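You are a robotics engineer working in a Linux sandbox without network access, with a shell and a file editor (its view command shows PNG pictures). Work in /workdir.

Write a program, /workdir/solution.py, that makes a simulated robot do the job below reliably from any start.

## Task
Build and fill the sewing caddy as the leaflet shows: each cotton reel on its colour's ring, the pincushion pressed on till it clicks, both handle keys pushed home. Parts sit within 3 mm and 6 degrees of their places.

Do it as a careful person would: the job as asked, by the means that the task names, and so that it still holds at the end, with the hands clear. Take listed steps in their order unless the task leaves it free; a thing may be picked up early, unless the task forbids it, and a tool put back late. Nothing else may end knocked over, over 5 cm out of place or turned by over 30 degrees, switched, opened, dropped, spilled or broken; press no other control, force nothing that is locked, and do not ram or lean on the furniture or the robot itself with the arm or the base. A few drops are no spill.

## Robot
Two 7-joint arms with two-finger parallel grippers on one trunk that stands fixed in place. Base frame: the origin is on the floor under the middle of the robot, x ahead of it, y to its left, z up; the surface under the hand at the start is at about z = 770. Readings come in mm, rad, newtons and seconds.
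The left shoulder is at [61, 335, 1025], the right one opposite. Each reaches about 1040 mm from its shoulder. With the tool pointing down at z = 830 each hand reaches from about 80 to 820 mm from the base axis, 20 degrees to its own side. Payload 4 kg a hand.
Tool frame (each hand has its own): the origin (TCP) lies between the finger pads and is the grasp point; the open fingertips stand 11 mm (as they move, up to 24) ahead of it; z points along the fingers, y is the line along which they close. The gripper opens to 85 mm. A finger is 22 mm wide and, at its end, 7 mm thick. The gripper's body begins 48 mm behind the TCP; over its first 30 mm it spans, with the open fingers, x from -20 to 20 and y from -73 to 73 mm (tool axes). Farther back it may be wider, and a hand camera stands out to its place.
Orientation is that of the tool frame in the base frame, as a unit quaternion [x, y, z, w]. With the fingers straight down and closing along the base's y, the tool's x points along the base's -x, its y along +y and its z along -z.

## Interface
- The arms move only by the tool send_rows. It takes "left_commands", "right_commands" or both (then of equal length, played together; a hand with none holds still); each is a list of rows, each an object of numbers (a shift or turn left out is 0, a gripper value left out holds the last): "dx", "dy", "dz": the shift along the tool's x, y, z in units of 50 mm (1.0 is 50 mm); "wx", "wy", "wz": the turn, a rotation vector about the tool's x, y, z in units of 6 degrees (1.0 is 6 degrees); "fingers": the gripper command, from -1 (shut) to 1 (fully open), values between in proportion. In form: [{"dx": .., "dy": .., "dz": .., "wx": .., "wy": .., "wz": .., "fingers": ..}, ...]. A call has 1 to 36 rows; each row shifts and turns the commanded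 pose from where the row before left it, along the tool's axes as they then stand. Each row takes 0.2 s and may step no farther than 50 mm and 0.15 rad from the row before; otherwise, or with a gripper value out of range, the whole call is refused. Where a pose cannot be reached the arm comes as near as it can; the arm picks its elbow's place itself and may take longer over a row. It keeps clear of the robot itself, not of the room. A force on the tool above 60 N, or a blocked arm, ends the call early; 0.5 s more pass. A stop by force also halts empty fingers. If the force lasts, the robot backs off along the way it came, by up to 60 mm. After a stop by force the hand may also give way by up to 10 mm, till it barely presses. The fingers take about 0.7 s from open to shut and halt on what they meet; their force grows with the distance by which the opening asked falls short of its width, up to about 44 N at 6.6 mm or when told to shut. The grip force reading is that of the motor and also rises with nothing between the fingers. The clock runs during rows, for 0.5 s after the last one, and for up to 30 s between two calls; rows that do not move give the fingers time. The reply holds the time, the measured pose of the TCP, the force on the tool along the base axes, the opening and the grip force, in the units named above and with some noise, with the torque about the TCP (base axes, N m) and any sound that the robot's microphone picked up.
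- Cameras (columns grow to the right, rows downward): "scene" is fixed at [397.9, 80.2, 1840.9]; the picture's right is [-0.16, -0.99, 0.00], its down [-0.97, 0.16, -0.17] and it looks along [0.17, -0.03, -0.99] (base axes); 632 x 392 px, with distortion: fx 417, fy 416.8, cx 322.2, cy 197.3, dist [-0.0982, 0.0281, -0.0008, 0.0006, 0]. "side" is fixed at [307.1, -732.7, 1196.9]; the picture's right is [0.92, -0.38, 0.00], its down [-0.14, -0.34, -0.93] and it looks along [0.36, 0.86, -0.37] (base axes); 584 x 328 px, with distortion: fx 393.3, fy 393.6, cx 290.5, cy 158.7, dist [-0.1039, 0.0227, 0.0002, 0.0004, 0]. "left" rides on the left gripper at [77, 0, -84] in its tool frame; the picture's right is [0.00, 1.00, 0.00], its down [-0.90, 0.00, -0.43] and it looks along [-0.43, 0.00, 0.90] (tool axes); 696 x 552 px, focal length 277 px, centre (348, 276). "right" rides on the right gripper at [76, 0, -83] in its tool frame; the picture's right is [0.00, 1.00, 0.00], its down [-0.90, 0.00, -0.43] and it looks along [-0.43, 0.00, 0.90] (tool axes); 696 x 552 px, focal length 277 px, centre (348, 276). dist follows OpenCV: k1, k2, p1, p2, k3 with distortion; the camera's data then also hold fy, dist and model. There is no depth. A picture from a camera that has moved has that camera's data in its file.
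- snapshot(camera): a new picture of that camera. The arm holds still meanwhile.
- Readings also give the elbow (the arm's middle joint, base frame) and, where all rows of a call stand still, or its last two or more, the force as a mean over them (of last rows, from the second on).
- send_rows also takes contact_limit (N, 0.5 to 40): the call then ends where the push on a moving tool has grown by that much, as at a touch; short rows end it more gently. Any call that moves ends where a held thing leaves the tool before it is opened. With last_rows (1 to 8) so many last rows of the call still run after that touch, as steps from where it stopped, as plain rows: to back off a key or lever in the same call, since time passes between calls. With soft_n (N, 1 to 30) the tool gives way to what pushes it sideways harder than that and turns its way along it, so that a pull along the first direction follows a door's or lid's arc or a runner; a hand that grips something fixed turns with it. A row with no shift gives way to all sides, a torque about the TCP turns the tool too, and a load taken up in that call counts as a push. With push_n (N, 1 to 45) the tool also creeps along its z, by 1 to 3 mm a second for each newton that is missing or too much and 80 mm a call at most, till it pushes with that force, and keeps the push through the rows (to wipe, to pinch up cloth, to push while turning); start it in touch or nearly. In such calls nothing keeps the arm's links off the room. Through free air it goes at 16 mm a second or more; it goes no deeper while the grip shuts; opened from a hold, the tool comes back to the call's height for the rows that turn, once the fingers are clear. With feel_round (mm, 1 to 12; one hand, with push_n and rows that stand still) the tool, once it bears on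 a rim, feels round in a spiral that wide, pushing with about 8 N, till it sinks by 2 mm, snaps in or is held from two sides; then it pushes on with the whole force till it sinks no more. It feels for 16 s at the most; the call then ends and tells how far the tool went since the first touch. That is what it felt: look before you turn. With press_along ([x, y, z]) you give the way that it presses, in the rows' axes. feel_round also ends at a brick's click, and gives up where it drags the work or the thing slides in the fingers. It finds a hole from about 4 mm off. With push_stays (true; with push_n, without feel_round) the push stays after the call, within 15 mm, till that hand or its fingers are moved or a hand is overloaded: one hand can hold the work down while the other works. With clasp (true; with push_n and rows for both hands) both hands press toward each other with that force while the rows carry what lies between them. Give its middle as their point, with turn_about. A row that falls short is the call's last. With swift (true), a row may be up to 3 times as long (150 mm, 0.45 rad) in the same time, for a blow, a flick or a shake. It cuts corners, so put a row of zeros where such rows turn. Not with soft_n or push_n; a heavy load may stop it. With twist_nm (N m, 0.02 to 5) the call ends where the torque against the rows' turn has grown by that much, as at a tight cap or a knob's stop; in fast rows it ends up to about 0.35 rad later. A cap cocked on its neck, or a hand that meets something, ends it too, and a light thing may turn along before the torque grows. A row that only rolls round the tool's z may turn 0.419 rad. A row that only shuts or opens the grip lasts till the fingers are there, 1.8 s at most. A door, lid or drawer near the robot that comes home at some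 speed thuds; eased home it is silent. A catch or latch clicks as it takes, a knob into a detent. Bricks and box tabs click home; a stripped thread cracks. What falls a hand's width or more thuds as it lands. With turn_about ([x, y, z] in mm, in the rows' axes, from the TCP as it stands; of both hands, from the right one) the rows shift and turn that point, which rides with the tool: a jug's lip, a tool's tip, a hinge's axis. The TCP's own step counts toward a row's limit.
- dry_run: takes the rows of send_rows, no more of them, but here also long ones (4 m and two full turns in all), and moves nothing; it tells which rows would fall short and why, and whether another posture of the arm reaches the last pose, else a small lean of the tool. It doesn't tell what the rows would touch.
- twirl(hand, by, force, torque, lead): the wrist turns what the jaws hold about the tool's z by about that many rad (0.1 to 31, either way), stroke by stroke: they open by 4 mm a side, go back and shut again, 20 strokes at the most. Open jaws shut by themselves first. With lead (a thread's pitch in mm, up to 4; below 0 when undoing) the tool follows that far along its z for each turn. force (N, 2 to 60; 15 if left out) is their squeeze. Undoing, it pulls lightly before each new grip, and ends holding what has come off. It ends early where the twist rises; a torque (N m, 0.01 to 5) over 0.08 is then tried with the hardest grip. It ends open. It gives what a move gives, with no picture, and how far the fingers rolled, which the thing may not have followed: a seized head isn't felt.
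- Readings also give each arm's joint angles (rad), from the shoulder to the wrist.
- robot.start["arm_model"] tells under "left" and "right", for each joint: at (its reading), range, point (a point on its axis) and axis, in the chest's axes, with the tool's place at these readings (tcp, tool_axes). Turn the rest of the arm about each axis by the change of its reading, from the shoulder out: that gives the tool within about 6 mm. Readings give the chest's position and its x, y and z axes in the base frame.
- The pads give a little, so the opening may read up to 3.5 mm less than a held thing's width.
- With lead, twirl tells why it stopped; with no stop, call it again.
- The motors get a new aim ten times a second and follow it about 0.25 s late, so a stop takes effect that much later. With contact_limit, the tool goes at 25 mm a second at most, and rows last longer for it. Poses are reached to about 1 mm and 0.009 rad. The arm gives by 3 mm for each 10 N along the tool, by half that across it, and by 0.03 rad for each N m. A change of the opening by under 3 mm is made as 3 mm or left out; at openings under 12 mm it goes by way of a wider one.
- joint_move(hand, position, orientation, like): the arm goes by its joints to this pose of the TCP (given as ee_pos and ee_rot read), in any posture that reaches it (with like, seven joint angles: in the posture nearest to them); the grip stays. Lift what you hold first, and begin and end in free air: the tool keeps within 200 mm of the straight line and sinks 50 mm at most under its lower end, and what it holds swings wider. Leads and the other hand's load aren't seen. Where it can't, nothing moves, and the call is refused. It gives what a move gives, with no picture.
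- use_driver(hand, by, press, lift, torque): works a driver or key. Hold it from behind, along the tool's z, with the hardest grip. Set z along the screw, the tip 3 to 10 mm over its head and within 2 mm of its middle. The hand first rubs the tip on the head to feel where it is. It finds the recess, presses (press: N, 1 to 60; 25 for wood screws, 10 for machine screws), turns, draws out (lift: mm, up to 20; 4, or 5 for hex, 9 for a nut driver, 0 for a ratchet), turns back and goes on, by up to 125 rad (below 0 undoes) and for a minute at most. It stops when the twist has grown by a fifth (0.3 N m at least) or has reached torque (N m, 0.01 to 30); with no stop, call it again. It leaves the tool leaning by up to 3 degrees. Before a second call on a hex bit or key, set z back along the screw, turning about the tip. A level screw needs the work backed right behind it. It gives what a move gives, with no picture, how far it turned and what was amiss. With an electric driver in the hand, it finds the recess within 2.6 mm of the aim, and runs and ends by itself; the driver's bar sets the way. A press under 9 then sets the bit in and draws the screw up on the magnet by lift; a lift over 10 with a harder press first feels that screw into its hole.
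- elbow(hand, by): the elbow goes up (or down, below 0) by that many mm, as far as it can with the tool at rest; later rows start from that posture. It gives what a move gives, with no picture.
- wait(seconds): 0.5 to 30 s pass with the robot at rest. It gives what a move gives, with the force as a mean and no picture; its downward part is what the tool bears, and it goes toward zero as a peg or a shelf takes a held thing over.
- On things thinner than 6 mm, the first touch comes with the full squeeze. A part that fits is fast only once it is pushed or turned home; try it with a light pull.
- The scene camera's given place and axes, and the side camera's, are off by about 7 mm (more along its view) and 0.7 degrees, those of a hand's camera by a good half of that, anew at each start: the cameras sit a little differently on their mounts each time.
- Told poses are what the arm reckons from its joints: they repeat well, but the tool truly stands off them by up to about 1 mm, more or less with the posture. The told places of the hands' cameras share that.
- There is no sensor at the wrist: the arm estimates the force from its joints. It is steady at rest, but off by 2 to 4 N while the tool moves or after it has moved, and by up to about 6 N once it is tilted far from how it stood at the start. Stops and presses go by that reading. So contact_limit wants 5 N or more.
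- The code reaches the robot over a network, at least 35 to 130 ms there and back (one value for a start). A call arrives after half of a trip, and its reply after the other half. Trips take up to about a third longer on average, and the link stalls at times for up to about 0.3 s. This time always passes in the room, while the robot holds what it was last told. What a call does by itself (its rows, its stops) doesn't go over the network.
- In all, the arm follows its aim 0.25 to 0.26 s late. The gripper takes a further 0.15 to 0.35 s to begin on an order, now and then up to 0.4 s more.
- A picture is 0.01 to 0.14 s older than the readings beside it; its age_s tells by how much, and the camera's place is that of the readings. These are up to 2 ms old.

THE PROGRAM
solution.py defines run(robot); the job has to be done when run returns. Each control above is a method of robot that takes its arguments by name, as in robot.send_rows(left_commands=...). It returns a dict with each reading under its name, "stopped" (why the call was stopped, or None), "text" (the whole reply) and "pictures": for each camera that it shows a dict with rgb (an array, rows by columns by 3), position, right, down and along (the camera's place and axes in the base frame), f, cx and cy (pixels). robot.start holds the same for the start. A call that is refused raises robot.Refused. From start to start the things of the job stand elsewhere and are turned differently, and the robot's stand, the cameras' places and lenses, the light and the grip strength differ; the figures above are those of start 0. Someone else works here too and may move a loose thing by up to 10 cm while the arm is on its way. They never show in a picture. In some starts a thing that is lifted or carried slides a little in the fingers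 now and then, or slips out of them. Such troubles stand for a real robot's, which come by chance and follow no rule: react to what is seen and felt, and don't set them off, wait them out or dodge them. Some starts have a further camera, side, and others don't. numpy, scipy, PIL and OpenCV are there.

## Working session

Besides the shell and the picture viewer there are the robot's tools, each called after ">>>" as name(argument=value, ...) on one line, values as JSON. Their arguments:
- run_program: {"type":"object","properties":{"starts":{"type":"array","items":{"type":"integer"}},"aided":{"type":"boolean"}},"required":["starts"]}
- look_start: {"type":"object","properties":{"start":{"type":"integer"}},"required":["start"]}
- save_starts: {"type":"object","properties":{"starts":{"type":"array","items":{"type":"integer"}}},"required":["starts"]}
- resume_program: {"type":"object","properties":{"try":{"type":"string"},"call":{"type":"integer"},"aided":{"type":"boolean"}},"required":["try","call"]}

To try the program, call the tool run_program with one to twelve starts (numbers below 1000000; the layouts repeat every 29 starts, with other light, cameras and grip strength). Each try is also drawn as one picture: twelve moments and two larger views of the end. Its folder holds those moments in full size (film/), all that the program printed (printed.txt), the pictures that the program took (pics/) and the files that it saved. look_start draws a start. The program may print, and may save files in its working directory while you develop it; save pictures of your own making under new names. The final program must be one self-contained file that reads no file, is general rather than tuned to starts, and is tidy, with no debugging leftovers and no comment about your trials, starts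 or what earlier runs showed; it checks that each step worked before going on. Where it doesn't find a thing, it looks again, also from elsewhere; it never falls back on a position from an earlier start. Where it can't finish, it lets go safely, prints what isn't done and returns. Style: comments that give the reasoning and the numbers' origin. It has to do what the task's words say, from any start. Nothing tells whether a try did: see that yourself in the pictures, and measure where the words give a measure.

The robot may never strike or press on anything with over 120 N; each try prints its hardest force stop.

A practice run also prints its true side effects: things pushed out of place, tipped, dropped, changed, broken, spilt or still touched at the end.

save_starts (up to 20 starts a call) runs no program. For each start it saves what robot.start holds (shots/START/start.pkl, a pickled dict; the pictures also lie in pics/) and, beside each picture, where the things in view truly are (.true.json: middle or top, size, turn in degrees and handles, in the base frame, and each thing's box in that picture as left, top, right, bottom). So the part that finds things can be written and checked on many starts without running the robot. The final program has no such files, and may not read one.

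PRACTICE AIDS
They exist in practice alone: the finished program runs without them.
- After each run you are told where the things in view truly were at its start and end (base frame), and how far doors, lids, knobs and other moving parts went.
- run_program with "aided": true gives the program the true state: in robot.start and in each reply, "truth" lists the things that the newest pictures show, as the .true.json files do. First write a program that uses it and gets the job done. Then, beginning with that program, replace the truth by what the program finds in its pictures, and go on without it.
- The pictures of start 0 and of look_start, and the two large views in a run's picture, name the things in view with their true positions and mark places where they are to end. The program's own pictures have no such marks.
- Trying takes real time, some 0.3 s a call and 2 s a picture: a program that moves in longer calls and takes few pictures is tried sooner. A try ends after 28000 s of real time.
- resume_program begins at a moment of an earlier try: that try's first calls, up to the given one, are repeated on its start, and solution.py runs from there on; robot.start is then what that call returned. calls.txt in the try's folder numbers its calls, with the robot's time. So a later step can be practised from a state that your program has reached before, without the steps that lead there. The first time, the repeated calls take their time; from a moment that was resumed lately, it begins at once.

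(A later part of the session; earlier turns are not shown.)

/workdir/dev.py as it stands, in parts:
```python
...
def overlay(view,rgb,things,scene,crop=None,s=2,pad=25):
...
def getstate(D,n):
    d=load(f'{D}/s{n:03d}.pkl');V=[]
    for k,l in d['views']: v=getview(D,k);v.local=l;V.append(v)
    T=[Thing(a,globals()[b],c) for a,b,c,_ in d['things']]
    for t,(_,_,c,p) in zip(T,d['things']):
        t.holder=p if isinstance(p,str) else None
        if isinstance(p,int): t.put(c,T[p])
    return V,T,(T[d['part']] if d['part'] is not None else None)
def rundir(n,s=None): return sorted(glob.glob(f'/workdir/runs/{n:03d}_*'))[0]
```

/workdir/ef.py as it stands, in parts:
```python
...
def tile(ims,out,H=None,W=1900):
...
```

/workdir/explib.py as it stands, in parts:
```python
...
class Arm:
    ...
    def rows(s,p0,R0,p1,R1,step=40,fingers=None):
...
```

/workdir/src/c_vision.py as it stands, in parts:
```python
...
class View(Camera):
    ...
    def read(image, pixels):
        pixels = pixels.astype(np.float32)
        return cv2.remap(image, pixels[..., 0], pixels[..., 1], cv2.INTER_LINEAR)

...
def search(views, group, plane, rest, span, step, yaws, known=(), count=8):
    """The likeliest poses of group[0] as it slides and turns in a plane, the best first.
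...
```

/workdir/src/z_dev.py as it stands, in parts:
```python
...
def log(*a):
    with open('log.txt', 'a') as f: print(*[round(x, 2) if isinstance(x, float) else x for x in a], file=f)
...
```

```bash
cd /workdir; grep -v '^   \.\|^   view' runs/010_start0/log.txt | cut -c1-330
```

```text
locate base 0.88 (557.46 28.21 799.45 | 169.71 -0.14 0.09)
calibrate left [ 1.3  -3.15 -6.61  0.31  0.05 -0.21] [0.86 0.85 0.85 0.88] (562.36 27.29 806.89 | 169.91 -0.00 0.04)
calibrate right [ -0.12   0.49 -12.35  -0.38  -0.48  -0.  ] [0.85 0.85 0.85 0.86] (562.18 27.13 805.95 | 170.00 0.06 0.09)
locate reel rack 0.65 (570.87 -249.47 793.64 | -79.07 -0.06 -0.19)
locate wood rack 0.74 (636.24 369.07 796.15 | -92.53 0.02 0.13)
racked [0.7122943231783263, 0.03811797185670063]
locate upright 0.83 (695.62 505.55 769.28 | 67.99 -0.07 -0.03)
colours [[-0.07000000029802322, 0.12999999523162842], [0.36000001430511475, -0.9300000071525574], [-0.7099999785423279, 0.699999988079071], [0.07000000029802322, 1.0], [0.800000011920929, 0.6000000238418579]] [[-0.029999999329447746, 0.23000000417232513], [0.3100000023841858, -0.800000011920929], [-0.6600000262260437, 0.75], [-0
leaflet 815.0
===== divider
plan divider left tilt 10 w 5 cost 1.1 head -3 -100
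measure divider [ 0.92 67.  ] (-10.06 -5.21 -12.02 | 0.06 0.00 0.01) (array([  0.75, 151.  ]), '(637.23 369.39 796.50 | -92.48 0.16 0.12)')
line_up divider base (562.50 27.16 806.76 | 170.00 0.03 0.11) [array([  0.91, 611.  ]), array([  0.86, 556.  ])] held [ 0.7   0.05 -0.75  0.15 -1.32  0.01] [array([ 0.79, 30.  ]), array([ 0.71, 76.  ])] sd [0.03 0.02 0.03 0.11 0.08 0.18] watcher [ 0.7  -0.03 -0.87 -0.02 -0.08 -0.01]
MOUTH divider 0 in [-0.25  0.03 -3.04] [ 2.1  0.4 -1. ]
DEPTH divider 1.15 [2.6 0.7 3.8]
PRESSED divider 10 0.82 [1.1 1.1 9.2]
CHECK divider [ 0.81 53.  ] [0.28 0.05 0.57] 0.56
===== divider
plan divider left tilt 10 w 5 cost 1.2 head -2 -100
measure divider [ 0.88 62.  ] (-70.07 -5.17 -12.01 | -0.07 -0.00 0.01) (array([  0.75, 105.  ]), '(637.69 369.56 796.25 | -92.33 0.03 0.08)')
line_up divider base (562.49 27.17 806.72 | 169.97 -0.05 0.08) [array([  0.91, 604.  ]), array([  0.87, 614.  ])] held [ 0.1   0.08 -0.64  0.14 -0.11 -0.04] [array([ 0.62, 28.  ]), array([ 0.63, 86.  ])] sd [0.03 0.02 0.03 0.13 0.1  0.13] watcher [ 0.62 -0.26 -1.15 -0.12 -0.15 -0.07]
MOUTH divider 0 in [ 0.09 -0.25 -3.73] [ 0.5 -0.9 -1. ]
DEPTH divider 0.18 [0.5 0.2 0.2]
PRESSED divider 10 0.07 [-2.4  2.2 10.1]
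CHECK divider [ 0.85 65.  ] [ 0.09 -0.37  0.34] 0.66
===== ribbon spool
plan ribbon spool right tilt 5 w 44.4 cost 1.4 head 1 20
measure ribbon spool [ 0.73 50.  ] (72.13 -95.19 0.01 | -0.00 -0.00 -0.00) (array([ 0.7, 77. ]), '(570.13 -248.93 794.08 | -78.99 -0.21 -0.16)')
line_up ribbon spool base (562.57 27.29 806.00 | 170.04 0.01 -0.00) [array([  0.89, 371.  ]), array([  0.89, 524.  ])] held [ 0.72 -0.02 -1.01 -0.07 -0.34 -0.01] [array([ 0.67, 57.  ]), array([ 0.59, 31.  ])] sd [0.05 0.03 0.06 0.13 0.08 0.19] watcher [ 0.57 -0.34  0.14 -0.06 -0.16 -0.23]
MOUTH ribbon spool 0 in [ 0.14 -0.5  -3.17] [ 1.9 -1.4  0.7]
DEPTH ribbon spool 7.52 [ 2.8 -1.2  0. ]
CHECK ribbon spool [ 0.83 50.  ] [-0.42  0.17  2.17] 0.41
===== thimble
plan thimble left tilt 15 w 19.7 cost 0.0 head -59 -30
measure thimble [ 0.6 27. ] (-0.27 -95.21 -0.00 | -0.00 0.01 0.01) (array([  0.94, 118.  ]), '(570.85 -248.77 793.81 | -79.06 -0.01 0.06)')
line_up thimble base (562.38 26.78 806.77 | 169.93 -0.05 0.08) [array([  0.89, 450.  ]), array([  0.93, 596.  ])] held [ 0.16 -0.07  0.69 -0.    1.33 -0.  ] [array([ 0.7, 23. ]), array([ 0.8, 17. ])] sd [0.03 0.03 0.04 0.18 0.09 0.24] watcher [ 0.76  0.35 -1.07  0.01 -0.28  0.12]
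MOUTH thimble 0 in [ 0.31 -1.06 -3.32] [ 0.8 -0.8  0.2]
DEPTH thimble -1.02 [ 2.1 -0.3 -1.1]
PRESSED thimble 6 -1.71 [0.  0.6 6.2]
CHECK thimble [ 0.92 18.  ] [ 0.29  0.03 -1.15] 0.1
===== pincushion
plan pincushion left tilt 10 w 44 cost 1.1 head -49 -30
measure pincushion [ 0.01 34.  ] (-72.34 -94.98 0.00 | -0.00 -0.00 -0.00) (array([ 0.91, 85.  ]), '(571.23 -248.70 794.19 | -79.02 0.07 -0.05)')
TROUBLE the fingers closed to 0.0 mm on the pincushion
===== pin
plan pin right tilt 10 w 6 cost 0.0 head 21 40
measure pin [0. 0.] (-84.00 100.00 -19.00 | 0.00 0.00 0.00) (array([ 0.77, 95.  ]), '(570.63 -249.51 794.67 | -79.04 0.02 -0.32)')
line_up pin base (562.48 27.43 806.02 | 170.00 0.04 0.08) [array([  0.89, 493.  ]), array([  0.78, 747.  ])] held [-0.48  0.08 -0.08 -0.05 -0.03 -0.01] [array([0.52, 8.  ]), array([ 0.65, 26.  ])] sd [0.04 0.03 0.05 0.57 0.2  1.48] watcher [-1.26  0.24  0.83  0.01  0.13  0.15]
MOUTH pin 0 in [-0.54 -0.14 -2.91] [0.1 0.2 1.7]
DEPTH pin -0.5 [-1.6 -0.9  4.1]
PRESSED pin 10 -0.59 [-2.9 -2.3 10.6]
CHECK pin [ 0.7 32. ] [-0.41  0.22  0.01] 0.34
===== pin
plan pin right tilt 10 w 6 cost 0.0 head 11 40
measure pin [0. 0.] (-42.00 100.00 -19.00 | 0.00 0.00 0.00) (array([ 0.78, 99.  ]), '(570.58 -249.90 793.97 | -78.93 -0.18 -0.18)')
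line_up pin base (562.09 27.12 805.56 | 170.08 -0.03 0.15) [array([  0.91, 529.  ]), array([  0.77, 739.  ])] held [-0.54  0.02 -0.09 -0.03  0.47 -0.  ] [array([0.49, 8.  ]), array([ 0.72, 26.  ])] sd [0.04 0.03 0.04 0.5  0.21 1.48] watcher [-1.79  0.21  0.98  0.08  0.19  0.12]
MOUTH pin 0 stop [ 0.69 -0.14 -2.6 ] [ 1.2 -1.2  2.9]
line_up pin base (562.76 27.12 806.16 | 169.99 0.04 0.03) [array([  0.91, 530.  ]), array([  0.77, 739.  ])] held [ 0.18 -0.01  0.03  0.   -0.28  0.  ] [array([0.6, 8. ]), array([ 0.74, 26.  ])] sd [0.04 0.03 0.04 0.48 0.2  1.48] watcher [-1.15  0.69  1.15  0.12  0.15  0.25]
MOUTH pin 1 in [-0.38 -0.05 -2.54] [2.2 1.5 2.3]
DEPTH pin -0.93 [-2.7  0.3  4.9]
PRESSED pin 10 -1.13 [-4.6 -0.4  9.7]
CHECK pin [ 0.79 32.  ] [-0.32  0.11 -0.05] 0.4
===== pin
plan pin right tilt 10 w 6 cost 0.0 head 11 30
measure pin [0. 0.] (0.00 100.00 -19.00 | 0.00 0.00 0.00) (array([  0.83, 104.  ]), '(570.30 -249.54 793.54 | -79.01 -0.23 0.00)')
line_up pin base (562.29 26.88 805.65 | 170.00 0.05 0.14) [array([  0.87, 486.  ]), array([  0.78, 735.  ])] held [ 0.77 -0.06  0.13  0.04 -0.    0.01] [array([0.26, 8.  ]), array([ 0.76, 26.  ])] sd [0.04 0.03 0.05 0.49 0.21 1.48] watcher [-1.51  0.09  1.08  0.07  0.13  0.21]
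MOUTH pin 0 in [-1.01 -0.1  -2.62] [1.1 1.  2.8]
DEPTH pin -0.61 [-0.2  1.9  2.7]
PRESSED pin 10 -0.9 [-1.5 -1.6 10.7]
CHECK pin [ 0.8 32. ] [-0.19  0.04 -0.02] 0.06
===== pin
plan pin right tilt 10 w 6 cost 0.0 head 1 30
measure pin [0. 0.] (42.00 100.00 -19.00 | 0.00 0.00 0.00) (array([  0.91, 103.  ]), '(570.09 -249.46 792.78 | -79.02 -0.12 0.01)')
line_up pin base (562.03 26.82 805.91 | 170.11 0.02 0.12) [array([  0.88, 415.  ]), array([  0.77, 730.  ])] held [ 0.28  0.09  0.05 -0.05  0.25 -0.01] [array([0.29, 8.  ]), array([ 0.87, 27.  ])] sd [0.04 0.03 0.06 0.44 0.22 1.48] watcher [-2.28  0.34  1.34  0.06  0.24  0.17]
MOUTH pin 0 in [ 0.07 -0.14 -3.35] [ 1.7 -0.7  1.2]
DEPTH pin -1.45 [0.3 0.1 1.9]
PRESSED pin 10 -1.84 [-2.2 -2.2 10.3]
CHECK pin [ 0.86 32.  ] [-0.12  0.01 -0.  ] 0.07
===== pin
plan pin right tilt 10 w 6 cost 0.0 head 1 30
measure pin [0. 0.] (84.00 100.00 -19.00 | 0.00 0.00 0.00) (array([ 0.89, 97.  ]), '(569.72 -249.70 793.57 | -79.05 -0.39 -0.01)')
line_up pin base (562.18 26.45 805.41 | 170.13 0.11 0.10) [array([  0.84, 399.  ]), array([  0.77, 725.  ])] held [ 0.89 -0.09  0.16  0.05 -0.14  0.01] [array([ 0.49, 10.  ]), array([ 0.89, 26.  ])] sd [0.04 0.04 0.08 0.5  0.2  1.48] watcher [-2.51 -0.14  1.74  0.09  0.26  0.24]
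MOUTH pin 0 in [-0.07  0.34 -2.53] [ 0.6 -0.1  0.5]
DEPTH pin -0.16 [1.1 0.5 3.4]
PRESSED pin 10 -0.16 [-1.  -0.6  9.7]
CHECK pin [ 0.86 32.  ] [-0.11 -0.02 -0.  ] 0.05
===== reel
plan reel right tilt 10 w 30 cost 0.0 head 11 40
measure reel [ 0.69 53.  ] (-0.28 -25.02 -0.02 | 0.00 -0.00 0.00) (array([ 0.87, 97.  ]), '(570.65 -248.93 793.14 | -79.02 -0.13 -0.02)')
line_up reel base (562.40 27.67 805.89 | 170.07 -0.03 0.07) [array([  0.88, 508.  ]), array([  0.78, 723.  ])] held [ 0.64 -0.1  -1.35  0.07 -1.21  0.01] [array([ 0.5, 95. ]), array([ 0.59, 66.  ])] sd [0.04 0.03 0.06 0.14 0.06 0.19] watcher [-1.53  0.28  0.92  0.05  0.18  0.09]
MOUTH reel 0 in [-0.4  -0.21 -3.27] [ 1.7 -1.   1.7]
DEPTH reel 0.75 [-2.  -0.5  5.7]
PRESSED reel 6 0.65 [-1.6 -0.1  5.9]
CHECK reel [  0.7 108. ] [ 0.4  -0.2   1.64] 0.1
===== reel
plan reel right tilt 10 w 30 cost 0.0 head 11 40
measure reel [ 0.68 54.  ] (-36.13 35.02 -0.00 | 0.00 0.00 -0.00) (array([  0.94, 129.  ]), '(570.93 -249.44 793.13 | -79.17 -0.19 0.01)')
line_up reel base (562.53 27.43 805.75 | 170.05 0.07 0.14) [array([  0.88, 529.  ]), array([  0.77, 692.  ])] held [ 0.21 -0.19 -0.98  0.1  -1.04  0.02] [array([ 0.46, 91.  ]), array([ 0.37, 63.  ])] sd [0.04 0.03 0.06 0.18 0.08 0.24] watcher [-1.52 -0.02  0.77  0.04  0.2   0.21]
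MOUTH reel 0 in [ 0.66 -0.25 -3.25] [2.  2.2 1.3]
DEPTH reel 0.03 [1.7 0.4 4.3]
PRESSED reel 6 0.02 [0.7 0.3 5.5]
CHECK reel [  0.58 105.  ] [-0.16 -0.42  1.74] 0.16
===== reel
plan reel right tilt 10 w 30 cost 0.0 head 1 30
measure reel [ 0.68 53.  ] (72.21 -25.08 0.00 | -0.00 0.00 -0.00) (array([ 0.9, 95. ]), '(570.18 -248.80 793.16 | -78.99 -0.16 -0.09)')
line_up reel base (562.12 27.29 805.62 | 170.04 -0.01 0.13) [array([  0.86, 481.  ]), array([  0.76, 660.  ])] held [ 0.48 -0.31 -1.56  0.07 -0.21  0.01] [array([ 0.49, 86.  ]), array([ 0.53, 66.  ])] sd [0.04 0.03 0.07 0.15 0.08 0.19] watcher [-1.72 -0.14  1.05  0.01  0.14  0.09]
MOUTH reel 0 in [-0.65  1.15 -2.7 ] [1.7 0.3 1.1]
DEPTH reel 1.21 [1.6 0.9 5.1]
PRESSED reel 6 1.21 [1.1 1.6 5.4]
CHECK reel [  0.56 108.  ] [ 0.22 -0.18  1.76] 1.0
===== reel
plan reel right tilt 10 w 30 cost 0.0 head 21 30
measure reel [ 0.66 53.  ] (-72.02 -24.97 -0.01 | -0.00 0.00 -0.00) (array([  0.92, 106.  ]), '(570.70 -249.22 792.94 | -79.08 -0.13 -0.02)')
line_up reel base (562.33 27.01 805.57 | 170.03 0.03 0.08) [array([  0.89, 394.  ]), array([  0.76, 626.  ])] held [ 0.5   0.38 -1.31  0.12 -0.75  0.02] [array([ 0.48, 89.  ]), array([ 0.68, 59.  ])] sd [0.04 0.04 0.09 0.14 0.07 0.17] watcher [-1.64 -0.23  1.41  0.02  0.13  0.14]
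MOUTH reel 0 in [ 0.32 -0.24 -2.99] [0.2 1.4 0.8]
DEPTH reel 0.51 [1.8 0.2 4.5]
PRESSED reel 6 0.41 [ 1.4 -0.2  6.7]
CHECK reel [  0.61 110.  ] [ 0.44 -0.33  0.55] 0.65
===== reel
plan reel right tilt 10 w 30 cost 0.0 head 1 30
measure reel [ 0.66 53.  ] (35.99 35.01 0.00 | 0.00 0.00 -0.00) (array([  0.92, 139.  ]), '(570.82 -249.39 792.74 | -79.05 -0.06 -0.05)')
line_up reel base (562.13 26.63 805.58 | 169.96 0.02 0.02) [array([  0.8, 384. ]), array([  0.86, 452.  ])] held [-1.16  0.21  1.02 -0.17 -0.31 -0.03] [array([ 0.42, 91.  ]), array([ 0.49, 68.  ])] sd [0.05 0.04 0.11 0.13 0.08 0.19] watcher [ 0.68 -0.21  1.34 -0.01 -0.18 -0.08]
MOUTH reel 0 in [ 0.   -0.51 -2.27] [2.2 0.2 2.7]
DEPTH reel -1.77 [2.2 1.4 3.7]
PRESSED reel 6 -2.28 [0.  1.5 3.2]
CHECK reel [ 0.53 84.  ] [-0.57 -0.79  1.95] 0.62
===== upright
plan upright left tilt 10 w 12 cost 0.9 head -2 -100
measure upright [ 0.52 61.  ] (-10.02 85.07 -20.01 | 0.13 -0.03 0.02) (array([  0.83, 161.  ]), '(636.90 369.05 796.10 | -92.54 0.02 -0.01)')
line_up upright base (562.37 27.55 806.53 | 169.98 0.01 -0.00) [array([  0.89, 356.  ]), array([  0.78, 339.  ])] held [ 0.42  0.09 -0.36 -0.12 -0.16  0.05] [array([  0.6, 124. ]), array([  0.64, 130.  ])] sd [0.06 0.04 0.1  0.15 0.05 0.15] watcher [-0.18  0.76 -0.6   0.03  0.05  0.1 ]
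MOUTH upright 0 in [-0.19 -0.28 -3.01] [ 1.2  0.6 -1.2]
DEPTH upright -0.01 [2.5 1.6 1.2]
PRESSED upright 10 -0.11 [2.  2.5 9.4]
CHECK upright [  0.65 168.  ] [-0.17  0.44  0.43] 0.2
===== upright
plan upright left tilt 15 w 32 cost 2.7 head 68 -10
measure upright [ 0.72 90.  ] (695.06 504.74 769.26 | 66.43 -0.04 0.00) None
line_up upright base (562.30 26.53 806.45 | 169.94 0.05 -0.00) [array([  0.72, 180.  ]), array([  0.77, 447.  ])] held [ 0.2   0.08 -1.46 -0.02 -0.18  0.02] [array([  0.7, 135. ]), array([ 0.69, 77.  ])] sd [0.06 0.1  0.21 0.14 0.04 0.17] watcher [ 0.64  0.23 -1.28  0.06 -0.16  0.08]
MOUTH upright 0 in [-0.03 -0.25 -2.52] [0.7 1.8 0.1]
DEPTH upright 22.69 [ 1.4  1.7 -0.7]
PRESSED upright 10 10.29 [1.4 1.2 0.7]
CHECK upright [  0.77 139.  ] [-0.27  0.39 -1.53] 0.57
===== handle bar
plan handle bar left tilt 10 w 34 cost 0.1 head -3 -10
measure handle bar [  0.96 131.  ] (68.02 0.22 9.98 | 89.97 0.01 -0.00) (array([  0.74, 189.  ]), '(636.94 369.05 796.07 | -92.57 0.01 0.06)')
line_up handle bar base (562.45 26.85 806.23 | 169.92 -0.02 -0.06) [array([  0.82, 167.  ]), array([  0.87, 347.  ])] held [ 0.11  0.13 -0.31  0.37 -0.27 -0.25] [array([ 0.79, 68.  ]), array([  0.69, 225.  ])] sd [0.07 0.06 0.14 0.1  0.05 0.15] watcher [ 1.    0.54 -1.59  0.03 -0.21  0.18]
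MOUTH handle bar 0 in [ 0.4   0.09 -3.06] [-0.1 -0.1  0.3]
DEPTH handle bar 0.25 [2.4 1.1 5. ]
PRESSED handle bar 8 0.27 [2.7 1.  6.6]
CHECK handle bar [  0.84 190.  ] [ 0.48  0.71 -0.57] 0.43
===== key
plan key left tilt -20 w 16 cost 16.7 head -3 170
measure key [  0.82 108.  ] (-9.89 -104.55 -0.00 | 90.20 -0.00 -0.00) (array([ 0.93, 80.  ]), '(636.49 369.86 795.66 | -92.53 0.13 -0.00)')
line_up key base (562.20 27.24 806.54 | 169.99 0.06 -0.04) [array([  0.79, 254.  ]), array([  0.8, 264. ])] held [ 0.78 -0.08 -1.34  0.01  2.7  -0.02] [array([ 0.46, 61.  ]), array([ 0.68, 17.  ])] sd [0.05 0.06 0.14 0.18 0.11 0.2 ] watcher [ 0.37 -0.33 -1.5  -0.01 -0.16 -0.01]
KEY touch 1.21 [1.1 0.8 0.1]
KEY 20 None [-20.07  -0.     1.63] [ 0.9 -0.2  0.1]
KEY 16 None [-16.71  -0.05   2.01] [1.3 0.8 1. ]
KEY 12 None [-11.54  -0.45   1.14] [3.3 1.  1. ]
CHECK key [ 0.71 61.  ] [-0.09 -0.3  -2.33] 0.86
PINCH 44 43.5 [ 0.9  0.  -0.8]
PINCH 40.8 40.8 [ 2.3  0.6 -0.5]
PINCH 37.6 37.5 [ 2.2  0.1 -0.4]
PINCH 34.4 34.8 [ 2.  -0.1 -0.3]
PINCH 31.2 30.8 [1.6 0.4 0.8]
PINCH 28.0 28.1 [ 2.8  1.9 -0.1]
PINCH 24.8 28.1 [ 2.9  1.6 -0.2]
CHECK key [ 0.64 56.  ] [0.65 0.59 0.17] 0.45
===== key
plan key left tilt 10 w 16 cost 2.7 head -3 -10
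measure key [ 0.92 76.  ] (-70.02 -104.71 0.00 | 90.00 -0.00 -0.01) (array([ 0.92, 87.  ]), '(636.97 369.26 795.87 | -92.56 -0.06 -0.02)')
line_up key base (562.42 26.48 806.24 | 169.95 0.12 -0.09) [array([  0.82, 184.  ]), array([  0.82, 416.  ])] held [-0.45  0.04 -0.23  0.03 -0.46 -0.04] [array([ 0.73, 64.  ]), array([ 0.72, 40.  ])] sd [0.06 0.08 0.2  0.19 0.09 0.26] watcher [ 0.59  0.1  -1.05 -0.06 -0.16 -0.04]
KEY touch -0.75 [ 0.8 -0.5  1.8]
KEY 20 None [-19.17   0.53  -0.57] [-1.   2.2  0.6]
KEY 16 None [-16.43  -0.48  -0.63] [-1.   3.2  0.4]
KEY 12 None [-11.86   0.07  -0.74] [-1.5  2.3  0.4]
CHECK key [ 0.81 55.  ] [ 0.4   0.47 -0.3 ] 0.35
PINCH 44 43.5 [ 0.1  0.5 -0.3]
PINCH 40.8 40.8 [ 0.3  1.5 -0.5]
PINCH 37.6 37.5 [ 1.4  0.2 -0.7]
PINCH 34.4 34.8 [ 1.1  0.9 -0.7]
PINCH 31.2 31.6 [ 0.3  1.1 -0.9]
PINCH 28.0 28.1 [0.8 0.2 0. ]
PINCH 24.8 28.1 [ 0.1 -0.4 -0.5]
CHECK key [ 0.87 67.  ] [-0.02  0.86 -1.2 ] 0.99
END real 1251.66 cpu 28.14
```

View /workdir/runs/010_start0/film.png

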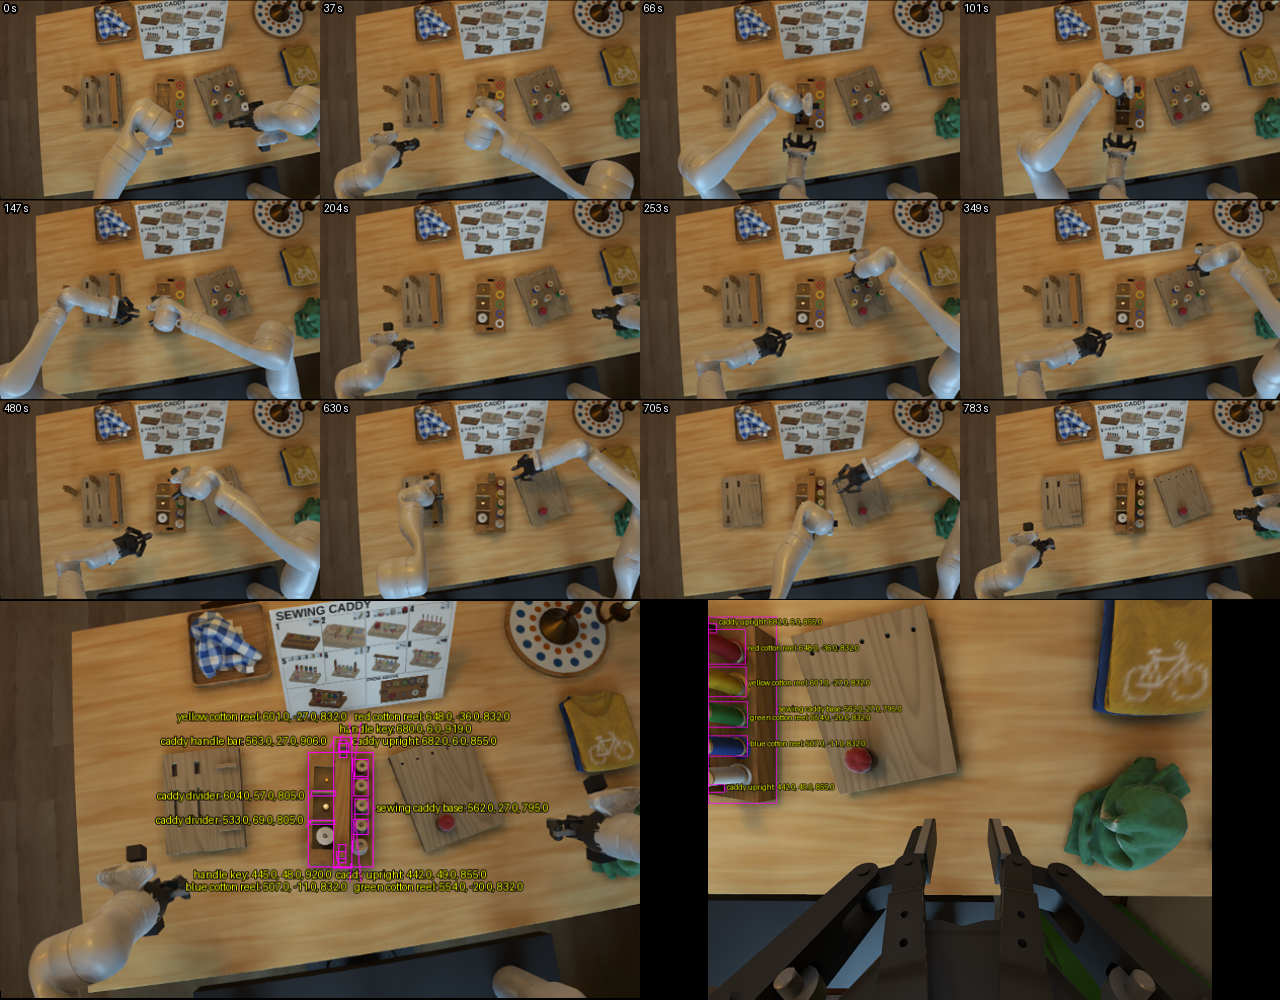

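```bash
cd /workdir; L=runs/010_start0/log.txt; n=$(grep -n '===== upright' $L | tail -1 | cut -d: -f1); sed -n "$n,+48p" $L | cut -c1-300 | grep -v '^line_up\|^measure'; ls runs/010_start0 | head -20; ls runs/010_start0/*.pkl | wc -l; du -sh runs/010_start0
```

```text
===== upright
plan upright left tilt 15 w 32 cost 2.7 head 68 -10
   . l 23  [662.4 425.  932. ] err [-0.2  0.2 -3. ] 0.57 F [-0.6 -0.4  0.6] w 42.1 0.1 room 82 elb 92 q [ 1.2 -0.3  1.1 -0.9] t 582.0 877 
   view 74 left
   . l 3  [693.2 501.5 954. ] err [-0.6 -0.4  0.2] 0.41 F [ 3.2  1.2 -0.6] w 42.1 0.1 room 74 elb 79 q [ 1.  -0.3  1.2 -0.8] t 583.5 879 
   . l 7 {'contact_limit': 10} [693.4 501.7 891.7] err [-0.4 -0.2 -0.2] 0.08 F [ 2.1 -1.   1.6] w 42.1 0.0 room 87 elb 84 q [ 1.1 -0.3  1.1 -0.8] t 586.6 881 
   . l 1 {'contact_limit': 8} [694.  502.  886.8] err [ 0.2  0.1 -0.1] 0.08 F [ 1.6 -0.8  0. ] w 42.1 0.0 room 88 elb 84 q [ 1.1 -0.3  1.1 -0.8] t 587.4 881 
   . l 1  [694.  502.  887.1]  F [ 1.5 -0.9  0. ] w 32.1 43.8 room 88 elb 84 q [ 1.1 -0.3  1.1 -0.8] t 589.3 883 
   . l 1  [694.  502.  887.1]  F [ 1.6 -0.9  0.1] w 32.1 43.5 room 88 elb 84 q [ 1.1 -0.3  1.1 -0.8] t 590.0 884 
   . l 6  [693.9 501.8 922. ] err [-0.1 -0.2 -0.1] 0.00 F [ 1.6 -0.7 -1.5] w 32.1 43.8 room 80 elb 81 q [ 1.1 -0.3  1.2 -0.8] t 591.8 887 
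   . l 23  [681.2   6.9 933.5] err [1.3 0.1 0.1] 0.47 F [ 1.1  1.  -0.6] w 32.1 43.6 room 65 elb 30 q [ 0.9 -0.2  1.1 -0.2] t 597.1 893 
   . r 32  [ 685.5 -118.7  861.1] err [-0.2 -1.1 -0.5] 0.22 F [3.3 1.1 1.3] w 35.9 0.1 room 51 elb 184 q [1.1 0.3 1.  1.4] t 604.5 899 
   view 75 left
   view 76 right
   . l 1 {'contact_limit': 8} [680.5   5.  928.3] err [ 0.6 -0.7  0.4] 0.36 F [1.5 0.5 0.2] w 32.1 43.5 room 66 elb 31 q [ 1.  -0.1  1.1 -0.2] t 605.7 902 
   . l 1 {'contact_limit': 8} [679.2   6.4 924.2] err [-0.7  0.7 -0.7] 0.38 F [ 1.3  0.  -0.4] w 32.1 44.2 room 73 elb 31 q [ 1.  -0.2  1.1 -0.2] t 606.5 903 
   . l 1 {'contact_limit': 8} [680.1   6.3 925.2] err [0.2 0.6 0.3] 0.36 F [ 2.3 -0.5  0.1] w 32.1 43.8 room 68 elb 31 q [ 1.  -0.1  1.1 -0.2] t 607.3 904 
   . l 1 {'contact_limit': 8} [680.2   5.  924.8] err [ 0.3 -0.7 -0.1] 0.38 F [2.5 0.3 0.6] w 32.1 44.0 room 71 elb 31 q [ 1.  -0.2  1.1 -0.2] t 608.1 905 
   . l 1 {'contact_limit': 8} [679.9   6.3 925.1] err [-0.   0.6  0.2] 0.45 F [2.2 1.  0. ] w 32.1 43.7 room 68 elb 31 q [ 1.  -0.1  1.1 -0.2] t 608.9 905 
   . l 5 {'contact_limit': 6} [679.6   5.9 920.4] err [-0.3  0.2  0.5] 0.22 F [0.7 1.8 0.1] w 32.1 44.4 room 72 elb 32 q [ 1.  -0.2  1.1 -0.2] t 610.6 908 
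MOUTH upright 0 in [-0.03 -0.25 -2.52] [0.7 1.8 0.1]
   . l 7 {'contact_limit': 7} [679.2   6.3 919.6] err [-0.7  0.6 23.7] 0.30 F [ 1.4  1.7 -0.7] w 32.1 44.0 room 74 elb 31 q [ 1.  -0.2  1.1 -0.2] t 611.9 912 ["stopped in row 3 (left hand): the force on the tool changed by as much as was asked; the commanded pose now lies on the row's line, as far a
DEPTH upright 22.69 [ 1.4  1.7 -0.7]
   . l 4 {'push_n': 10} [679.3   6.  907.2]  F [1.4 1.2 0.7] w 32.1 43.6 room 77 elb 32 q [ 1.  -0.2  1.  -0.2] t 613.2 916 
PRESSED upright 10 10.29 [1.4 1.2 0.7]
   . l 2 {'push_n': 1.5} [679.3   5.8 907.3]  F [1.2 2.  1.2] w 32.1 44.1 room 77 elb 32 q [ 1.  -0.1  1.  -0.2] t 614.2 919 
   . l 1  [679.3   5.5 906.4]  F [ 2.5 -0.9  0.8] w 39.7 0.1 room 77 elb 32 q [ 1.  -0.1  1.  -0.2] t 615.4 922 
   . l 1  [679.4   5.6 906.5]  F [ 2.5 -0.9  0.8] w 39.7 0.2 room 77 elb 32 q [ 1.  -0.1  1.  -0.2] t 616.2 923 
   . l 10  [680.5   5.7 980.4] err [1.1 0.1 0.6] 0.16 F [ 1.5  1.4 -1. ] w 39.7 0.1 room 52 elb 27 q [ 0.9 -0.1  1.2 -0.3] t 618.7 924 
   view 77 right
CHECK upright [  0.77 139.  ] [-0.27  0.39 -1.53] 0.57
===== handle bar
plan handle bar left tilt 10 w 34 cost 0.1 head -3 -10
   . l 9  [555.1 305.3 910. ] err [-0.1  0.4 -0.1] 0.54 F [ 0.3  0.1 -0.5] w 43.5 0.1 room 104 elb 31 q [ 1.7 -0.2  0.8  0.2] t 621.5 927 
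   view 78 left
   . l 4  [631.7 301.4 851.6] err [ 0.3  0.2 -0.3] 0.43 F [ 0.8  0.7 -0.1] w 43.5 0.1 room 99 elb 34 q [ 1.5 -0.2  0.8  0.2] t 623.1 929 
   . l 2 {'contact_limit': 10} [630.8 301.2 832.5] err [-0.6 -0.   0.5] 0.58 F [ 1.1 -1.   0.8] w 43.5 0.0 room 85 elb 34 q [ 1.6 -0.2  0.7  0.2] t 624.5 930 
   . l 1 {'contact_limit': 8} [632.1 301.4 827. ] err [0.7 0.2 0. ] 0.34 F [ 0.7 -0.6 -0.1] w 43.5 0.1 room 87 elb 32 q [ 1.6 -0.2  0.7  0.2] t 625.3 931 
   . l 1 {'contact_limit': 8} [630.9 301.2 826.8] err [-0.5 -0.  -0.2] 0.34 F [ 0.7 -0.8 -0.8] w 43.5 0.1 room 87 elb 33 q [ 1.6 -0.2  0.7  0.2] t 626.1 932 
   . l 1 {'contact_limit': 8} [632.2 300.9 827.3] err [ 0.8 -0.3  0.3] 0.40 F [ 0.  -0.4 -1. ] w 43.5 0.0 room 87 elb 35 q [ 1.6 -0.2  0.7  0.2] t 626.9 932 
   . l 1 {'contact_limit': 8} [630.9 301.8 826.8] err [-0.5  0.6 -0.2] 0.39 F [ 1.7 -0.1  0.2] w 43.5 0.0 room 84 elb 33 q [ 1.6 -0.2  0.7  0.2] t 627.6 933 
   . l 1  [630.8 301.5 826.6]  F [ 1.5 -0.5 -0.5] w 34.0 43.8 room 84 elb 32 q [ 1.6 -0.2  0.7  0.2] t 629.5 934 
   . l 1  [630.9 301.6 826.6]  F [ 2.5 -0.4  0.8] w 34.0 43.8 room 84 elb 32 q [ 1.6 -0.2  0.7  0.2] t 630.3 935 
   . l 6  [630.5 301.4 861.8] err [-0.4 -0.2  0.2] 0.16 F [ 3.4  1.6 -1.9] w 34.0 43.6 room 101 elb 33 q [ 1.5 -0.2  0.8  0.2] t 632.1 937 
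   . l 16  [559.5  27.4 960.3] err [ 0.4  0.3 -0.7] 0.22 F [1.3 0.8 0.3] w 34.0 44.0 room 89 elb 28 q [ 1.3 -0.1  1.1 -0.3] t 635.9 941 
   . r 5  [598.6 -99.1 952.6] err [0.  0.4 0.5] 0.06 F [6.2 0.6 0. ] w 35.9 0.1 room 31 elb 225 q [1.2 0.1 1.2 1.5] t 637.7 944 
calls.txt
film
film.png
log.txt
pics
printed.txt
s011.pkl
s012.pkl
s014.pkl
s015.pkl
s016.pkl
s018.pkl
s019.pkl
s020.pkl
s022.pkl
s023.pkl
s024.pkl
s026.pkl
s027.pkl
s028.pkl
153
88M	runs/010_start0
```

```bash
cd /workdir; python - <<'E'
import re,numpy as np
L=open('runs/010_start0/log.txt').read().split('\n')
pt=pr=0;views=0;rows=[]
for l in L:
    if l.startswith('   view'): views+=1
    m=re.search(r' t ([\d.]+) (\d+) ',l)
    if l.startswith('   .') and m:
        t,r=float(m[1]),int(m[2]);rows.append((1,t-pt,views,r-pr));pt,pr,views=t,r,0
A=np.array(rows);print(np.linalg.lstsq(A[:,:3],A[:,3],rcond=None)[0],A.sum(0))
E
grep -o "\['.*" runs/010_start0/log.txt | sed 's/[0-9.]\+/N/g' | sort | uniq -c | sort -rn | cut -c1-300; grep -n '=====' runs/010_start0/log.txt | while IFS=: read n x; do echo $x $(sed -n "1,${n}p" runs/010_start0/log.txt | grep -c '^   \.') $(sed -n "1,${n}p" runs/010_start0/log.txt | grep '^   \.' | tail -1 | grep -o ' t [0-9.]* [0-9]*'); done
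```

```text
[0.46674869 1.24097881 0.42498887] [ 516.   783.3   92.  1252. ]
===== divider 14 t 46.1 46
===== divider 35 t 77.6 86
===== ribbon spool 58 t 108.9 140
===== thimble 80 t 147.1 200
===== pincushion 105 t 185.7 252
===== pin 113 t 199.2 273
===== pin 138 t 240.4 356
===== pin 168 t 278.2 419
===== pin 191 t 308.0 481
===== pin 214 t 338.5 535
===== reel 236 t 368.6 571
===== reel 259 t 400.1 608
===== reel 279 t 429.0 646
===== reel 302 t 461.4 700
===== reel 325 t 492.1 749
===== upright 350 t 533.1 803
===== upright 372 t 576.2 870
===== handle bar 393 t 618.7 924
===== key 417 t 651.5 969
===== key 465 t 713.5 1098
```

```bash
cd /workdir; cat > v1.py <<'E'
from dev import *
D=rundir(int(sys.argv[1]));ims=[]
for n in map(int,sys.argv[2:]):
    V,T,p=getstate(D,n)
    for v in V:
        im=overlay(v,v.rgb,[p],T,s=3,pad=22);k=360/max(im.shape[:2]);im=cv2.resize(im,None,fx=k,fy=k,interpolation=cv2.INTER_AREA if k<1 else cv2.INTER_CUBIC)
        cv2.putText(im,f'{v.number}',(3,14),0,.5,(0,255,255));ims.append(im)
cv2.imwrite('tmp/o.png',tile(ims,4))
E
ls runs/010_start0/s*.pkl | xargs -n1 basename | tr '\n' ' '; grep -n "def tile" -A8 ef.py; python v1.py 10 19 20 22 23 24 26 49 50 52
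```

```text
s011.pkl s012.pkl s014.pkl s015.pkl s016.pkl s018.pkl s019.pkl s020.pkl s022.pkl s023.pkl s024.pkl s026.pkl s027.pkl s028.pkl s029.pkl s031.pkl s032.pkl s033.pkl s035.pkl s037.pkl s038.pkl s039.pkl s041.pkl s042.pkl s043.pkl s045.pkl s046.pkl s047.pkl s049.pkl s050.pkl s051.pkl s053.pkl s054.pkl s055.pkl s057.pkl s058.pkl s059.pkl s061.pkl s062.pkl s063.pkl s065.pkl s066.pkl s067.pkl s069.pkl s070.pkl s071.pkl s073.pkl s074.pkl s075.pkl s077.pkl s078.pkl s079.pkl s081.pkl s082.pkl s083.pkl s085.pkl s086.pkl s087.pkl s088.pkl s090.pkl s091.pkl 50:def tile(ims,out,H=None,W=1900):
51-    rows=[[]];w=0
52-    for im in ims:
53-        if H: im=cv2.resize(im,None,fx=H/im.shape[0],fy=H/im.shape[0],interpolation=cv2.INTER_AREA)
54-        im=im[:,:W]
55-        if w+im.shape[1]>W: rows.append([]);w=0
56-        rows[-1].append(im);w+=im.shape[1]
57-    R=[]
58-    for r in rows:Traceback (most recent call last):
  File "/workdir/v1.py", line 4, in <module>
    V,T,p=getstate(D,n)
          ~~~~~~~~^^^^^
  File "/workdir/dev.py", line 29, in getstate
    d=load(f'{D}/s{n:03d}.pkl');V=[]
  File "/workdir/dev.py", line 5, in load
    def load(f): return pickle.load(open(f,'rb'))
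                                    ~~~~^^^^^^^^
FileNotFoundError: [Errno 2] No such file or directory: '/workdir/runs/010_start0/s052.pkl'
```

```bash
cd /workdir; sed -i "s#cv2.imwrite('tmp/o.png',tile(ims,4))#tile(ims,'tmp/o.png',W=1500)#" v1.py; python v1.py 10 19 20 22 23 24 26 50 51 53 55
```

```text
(no output)
```

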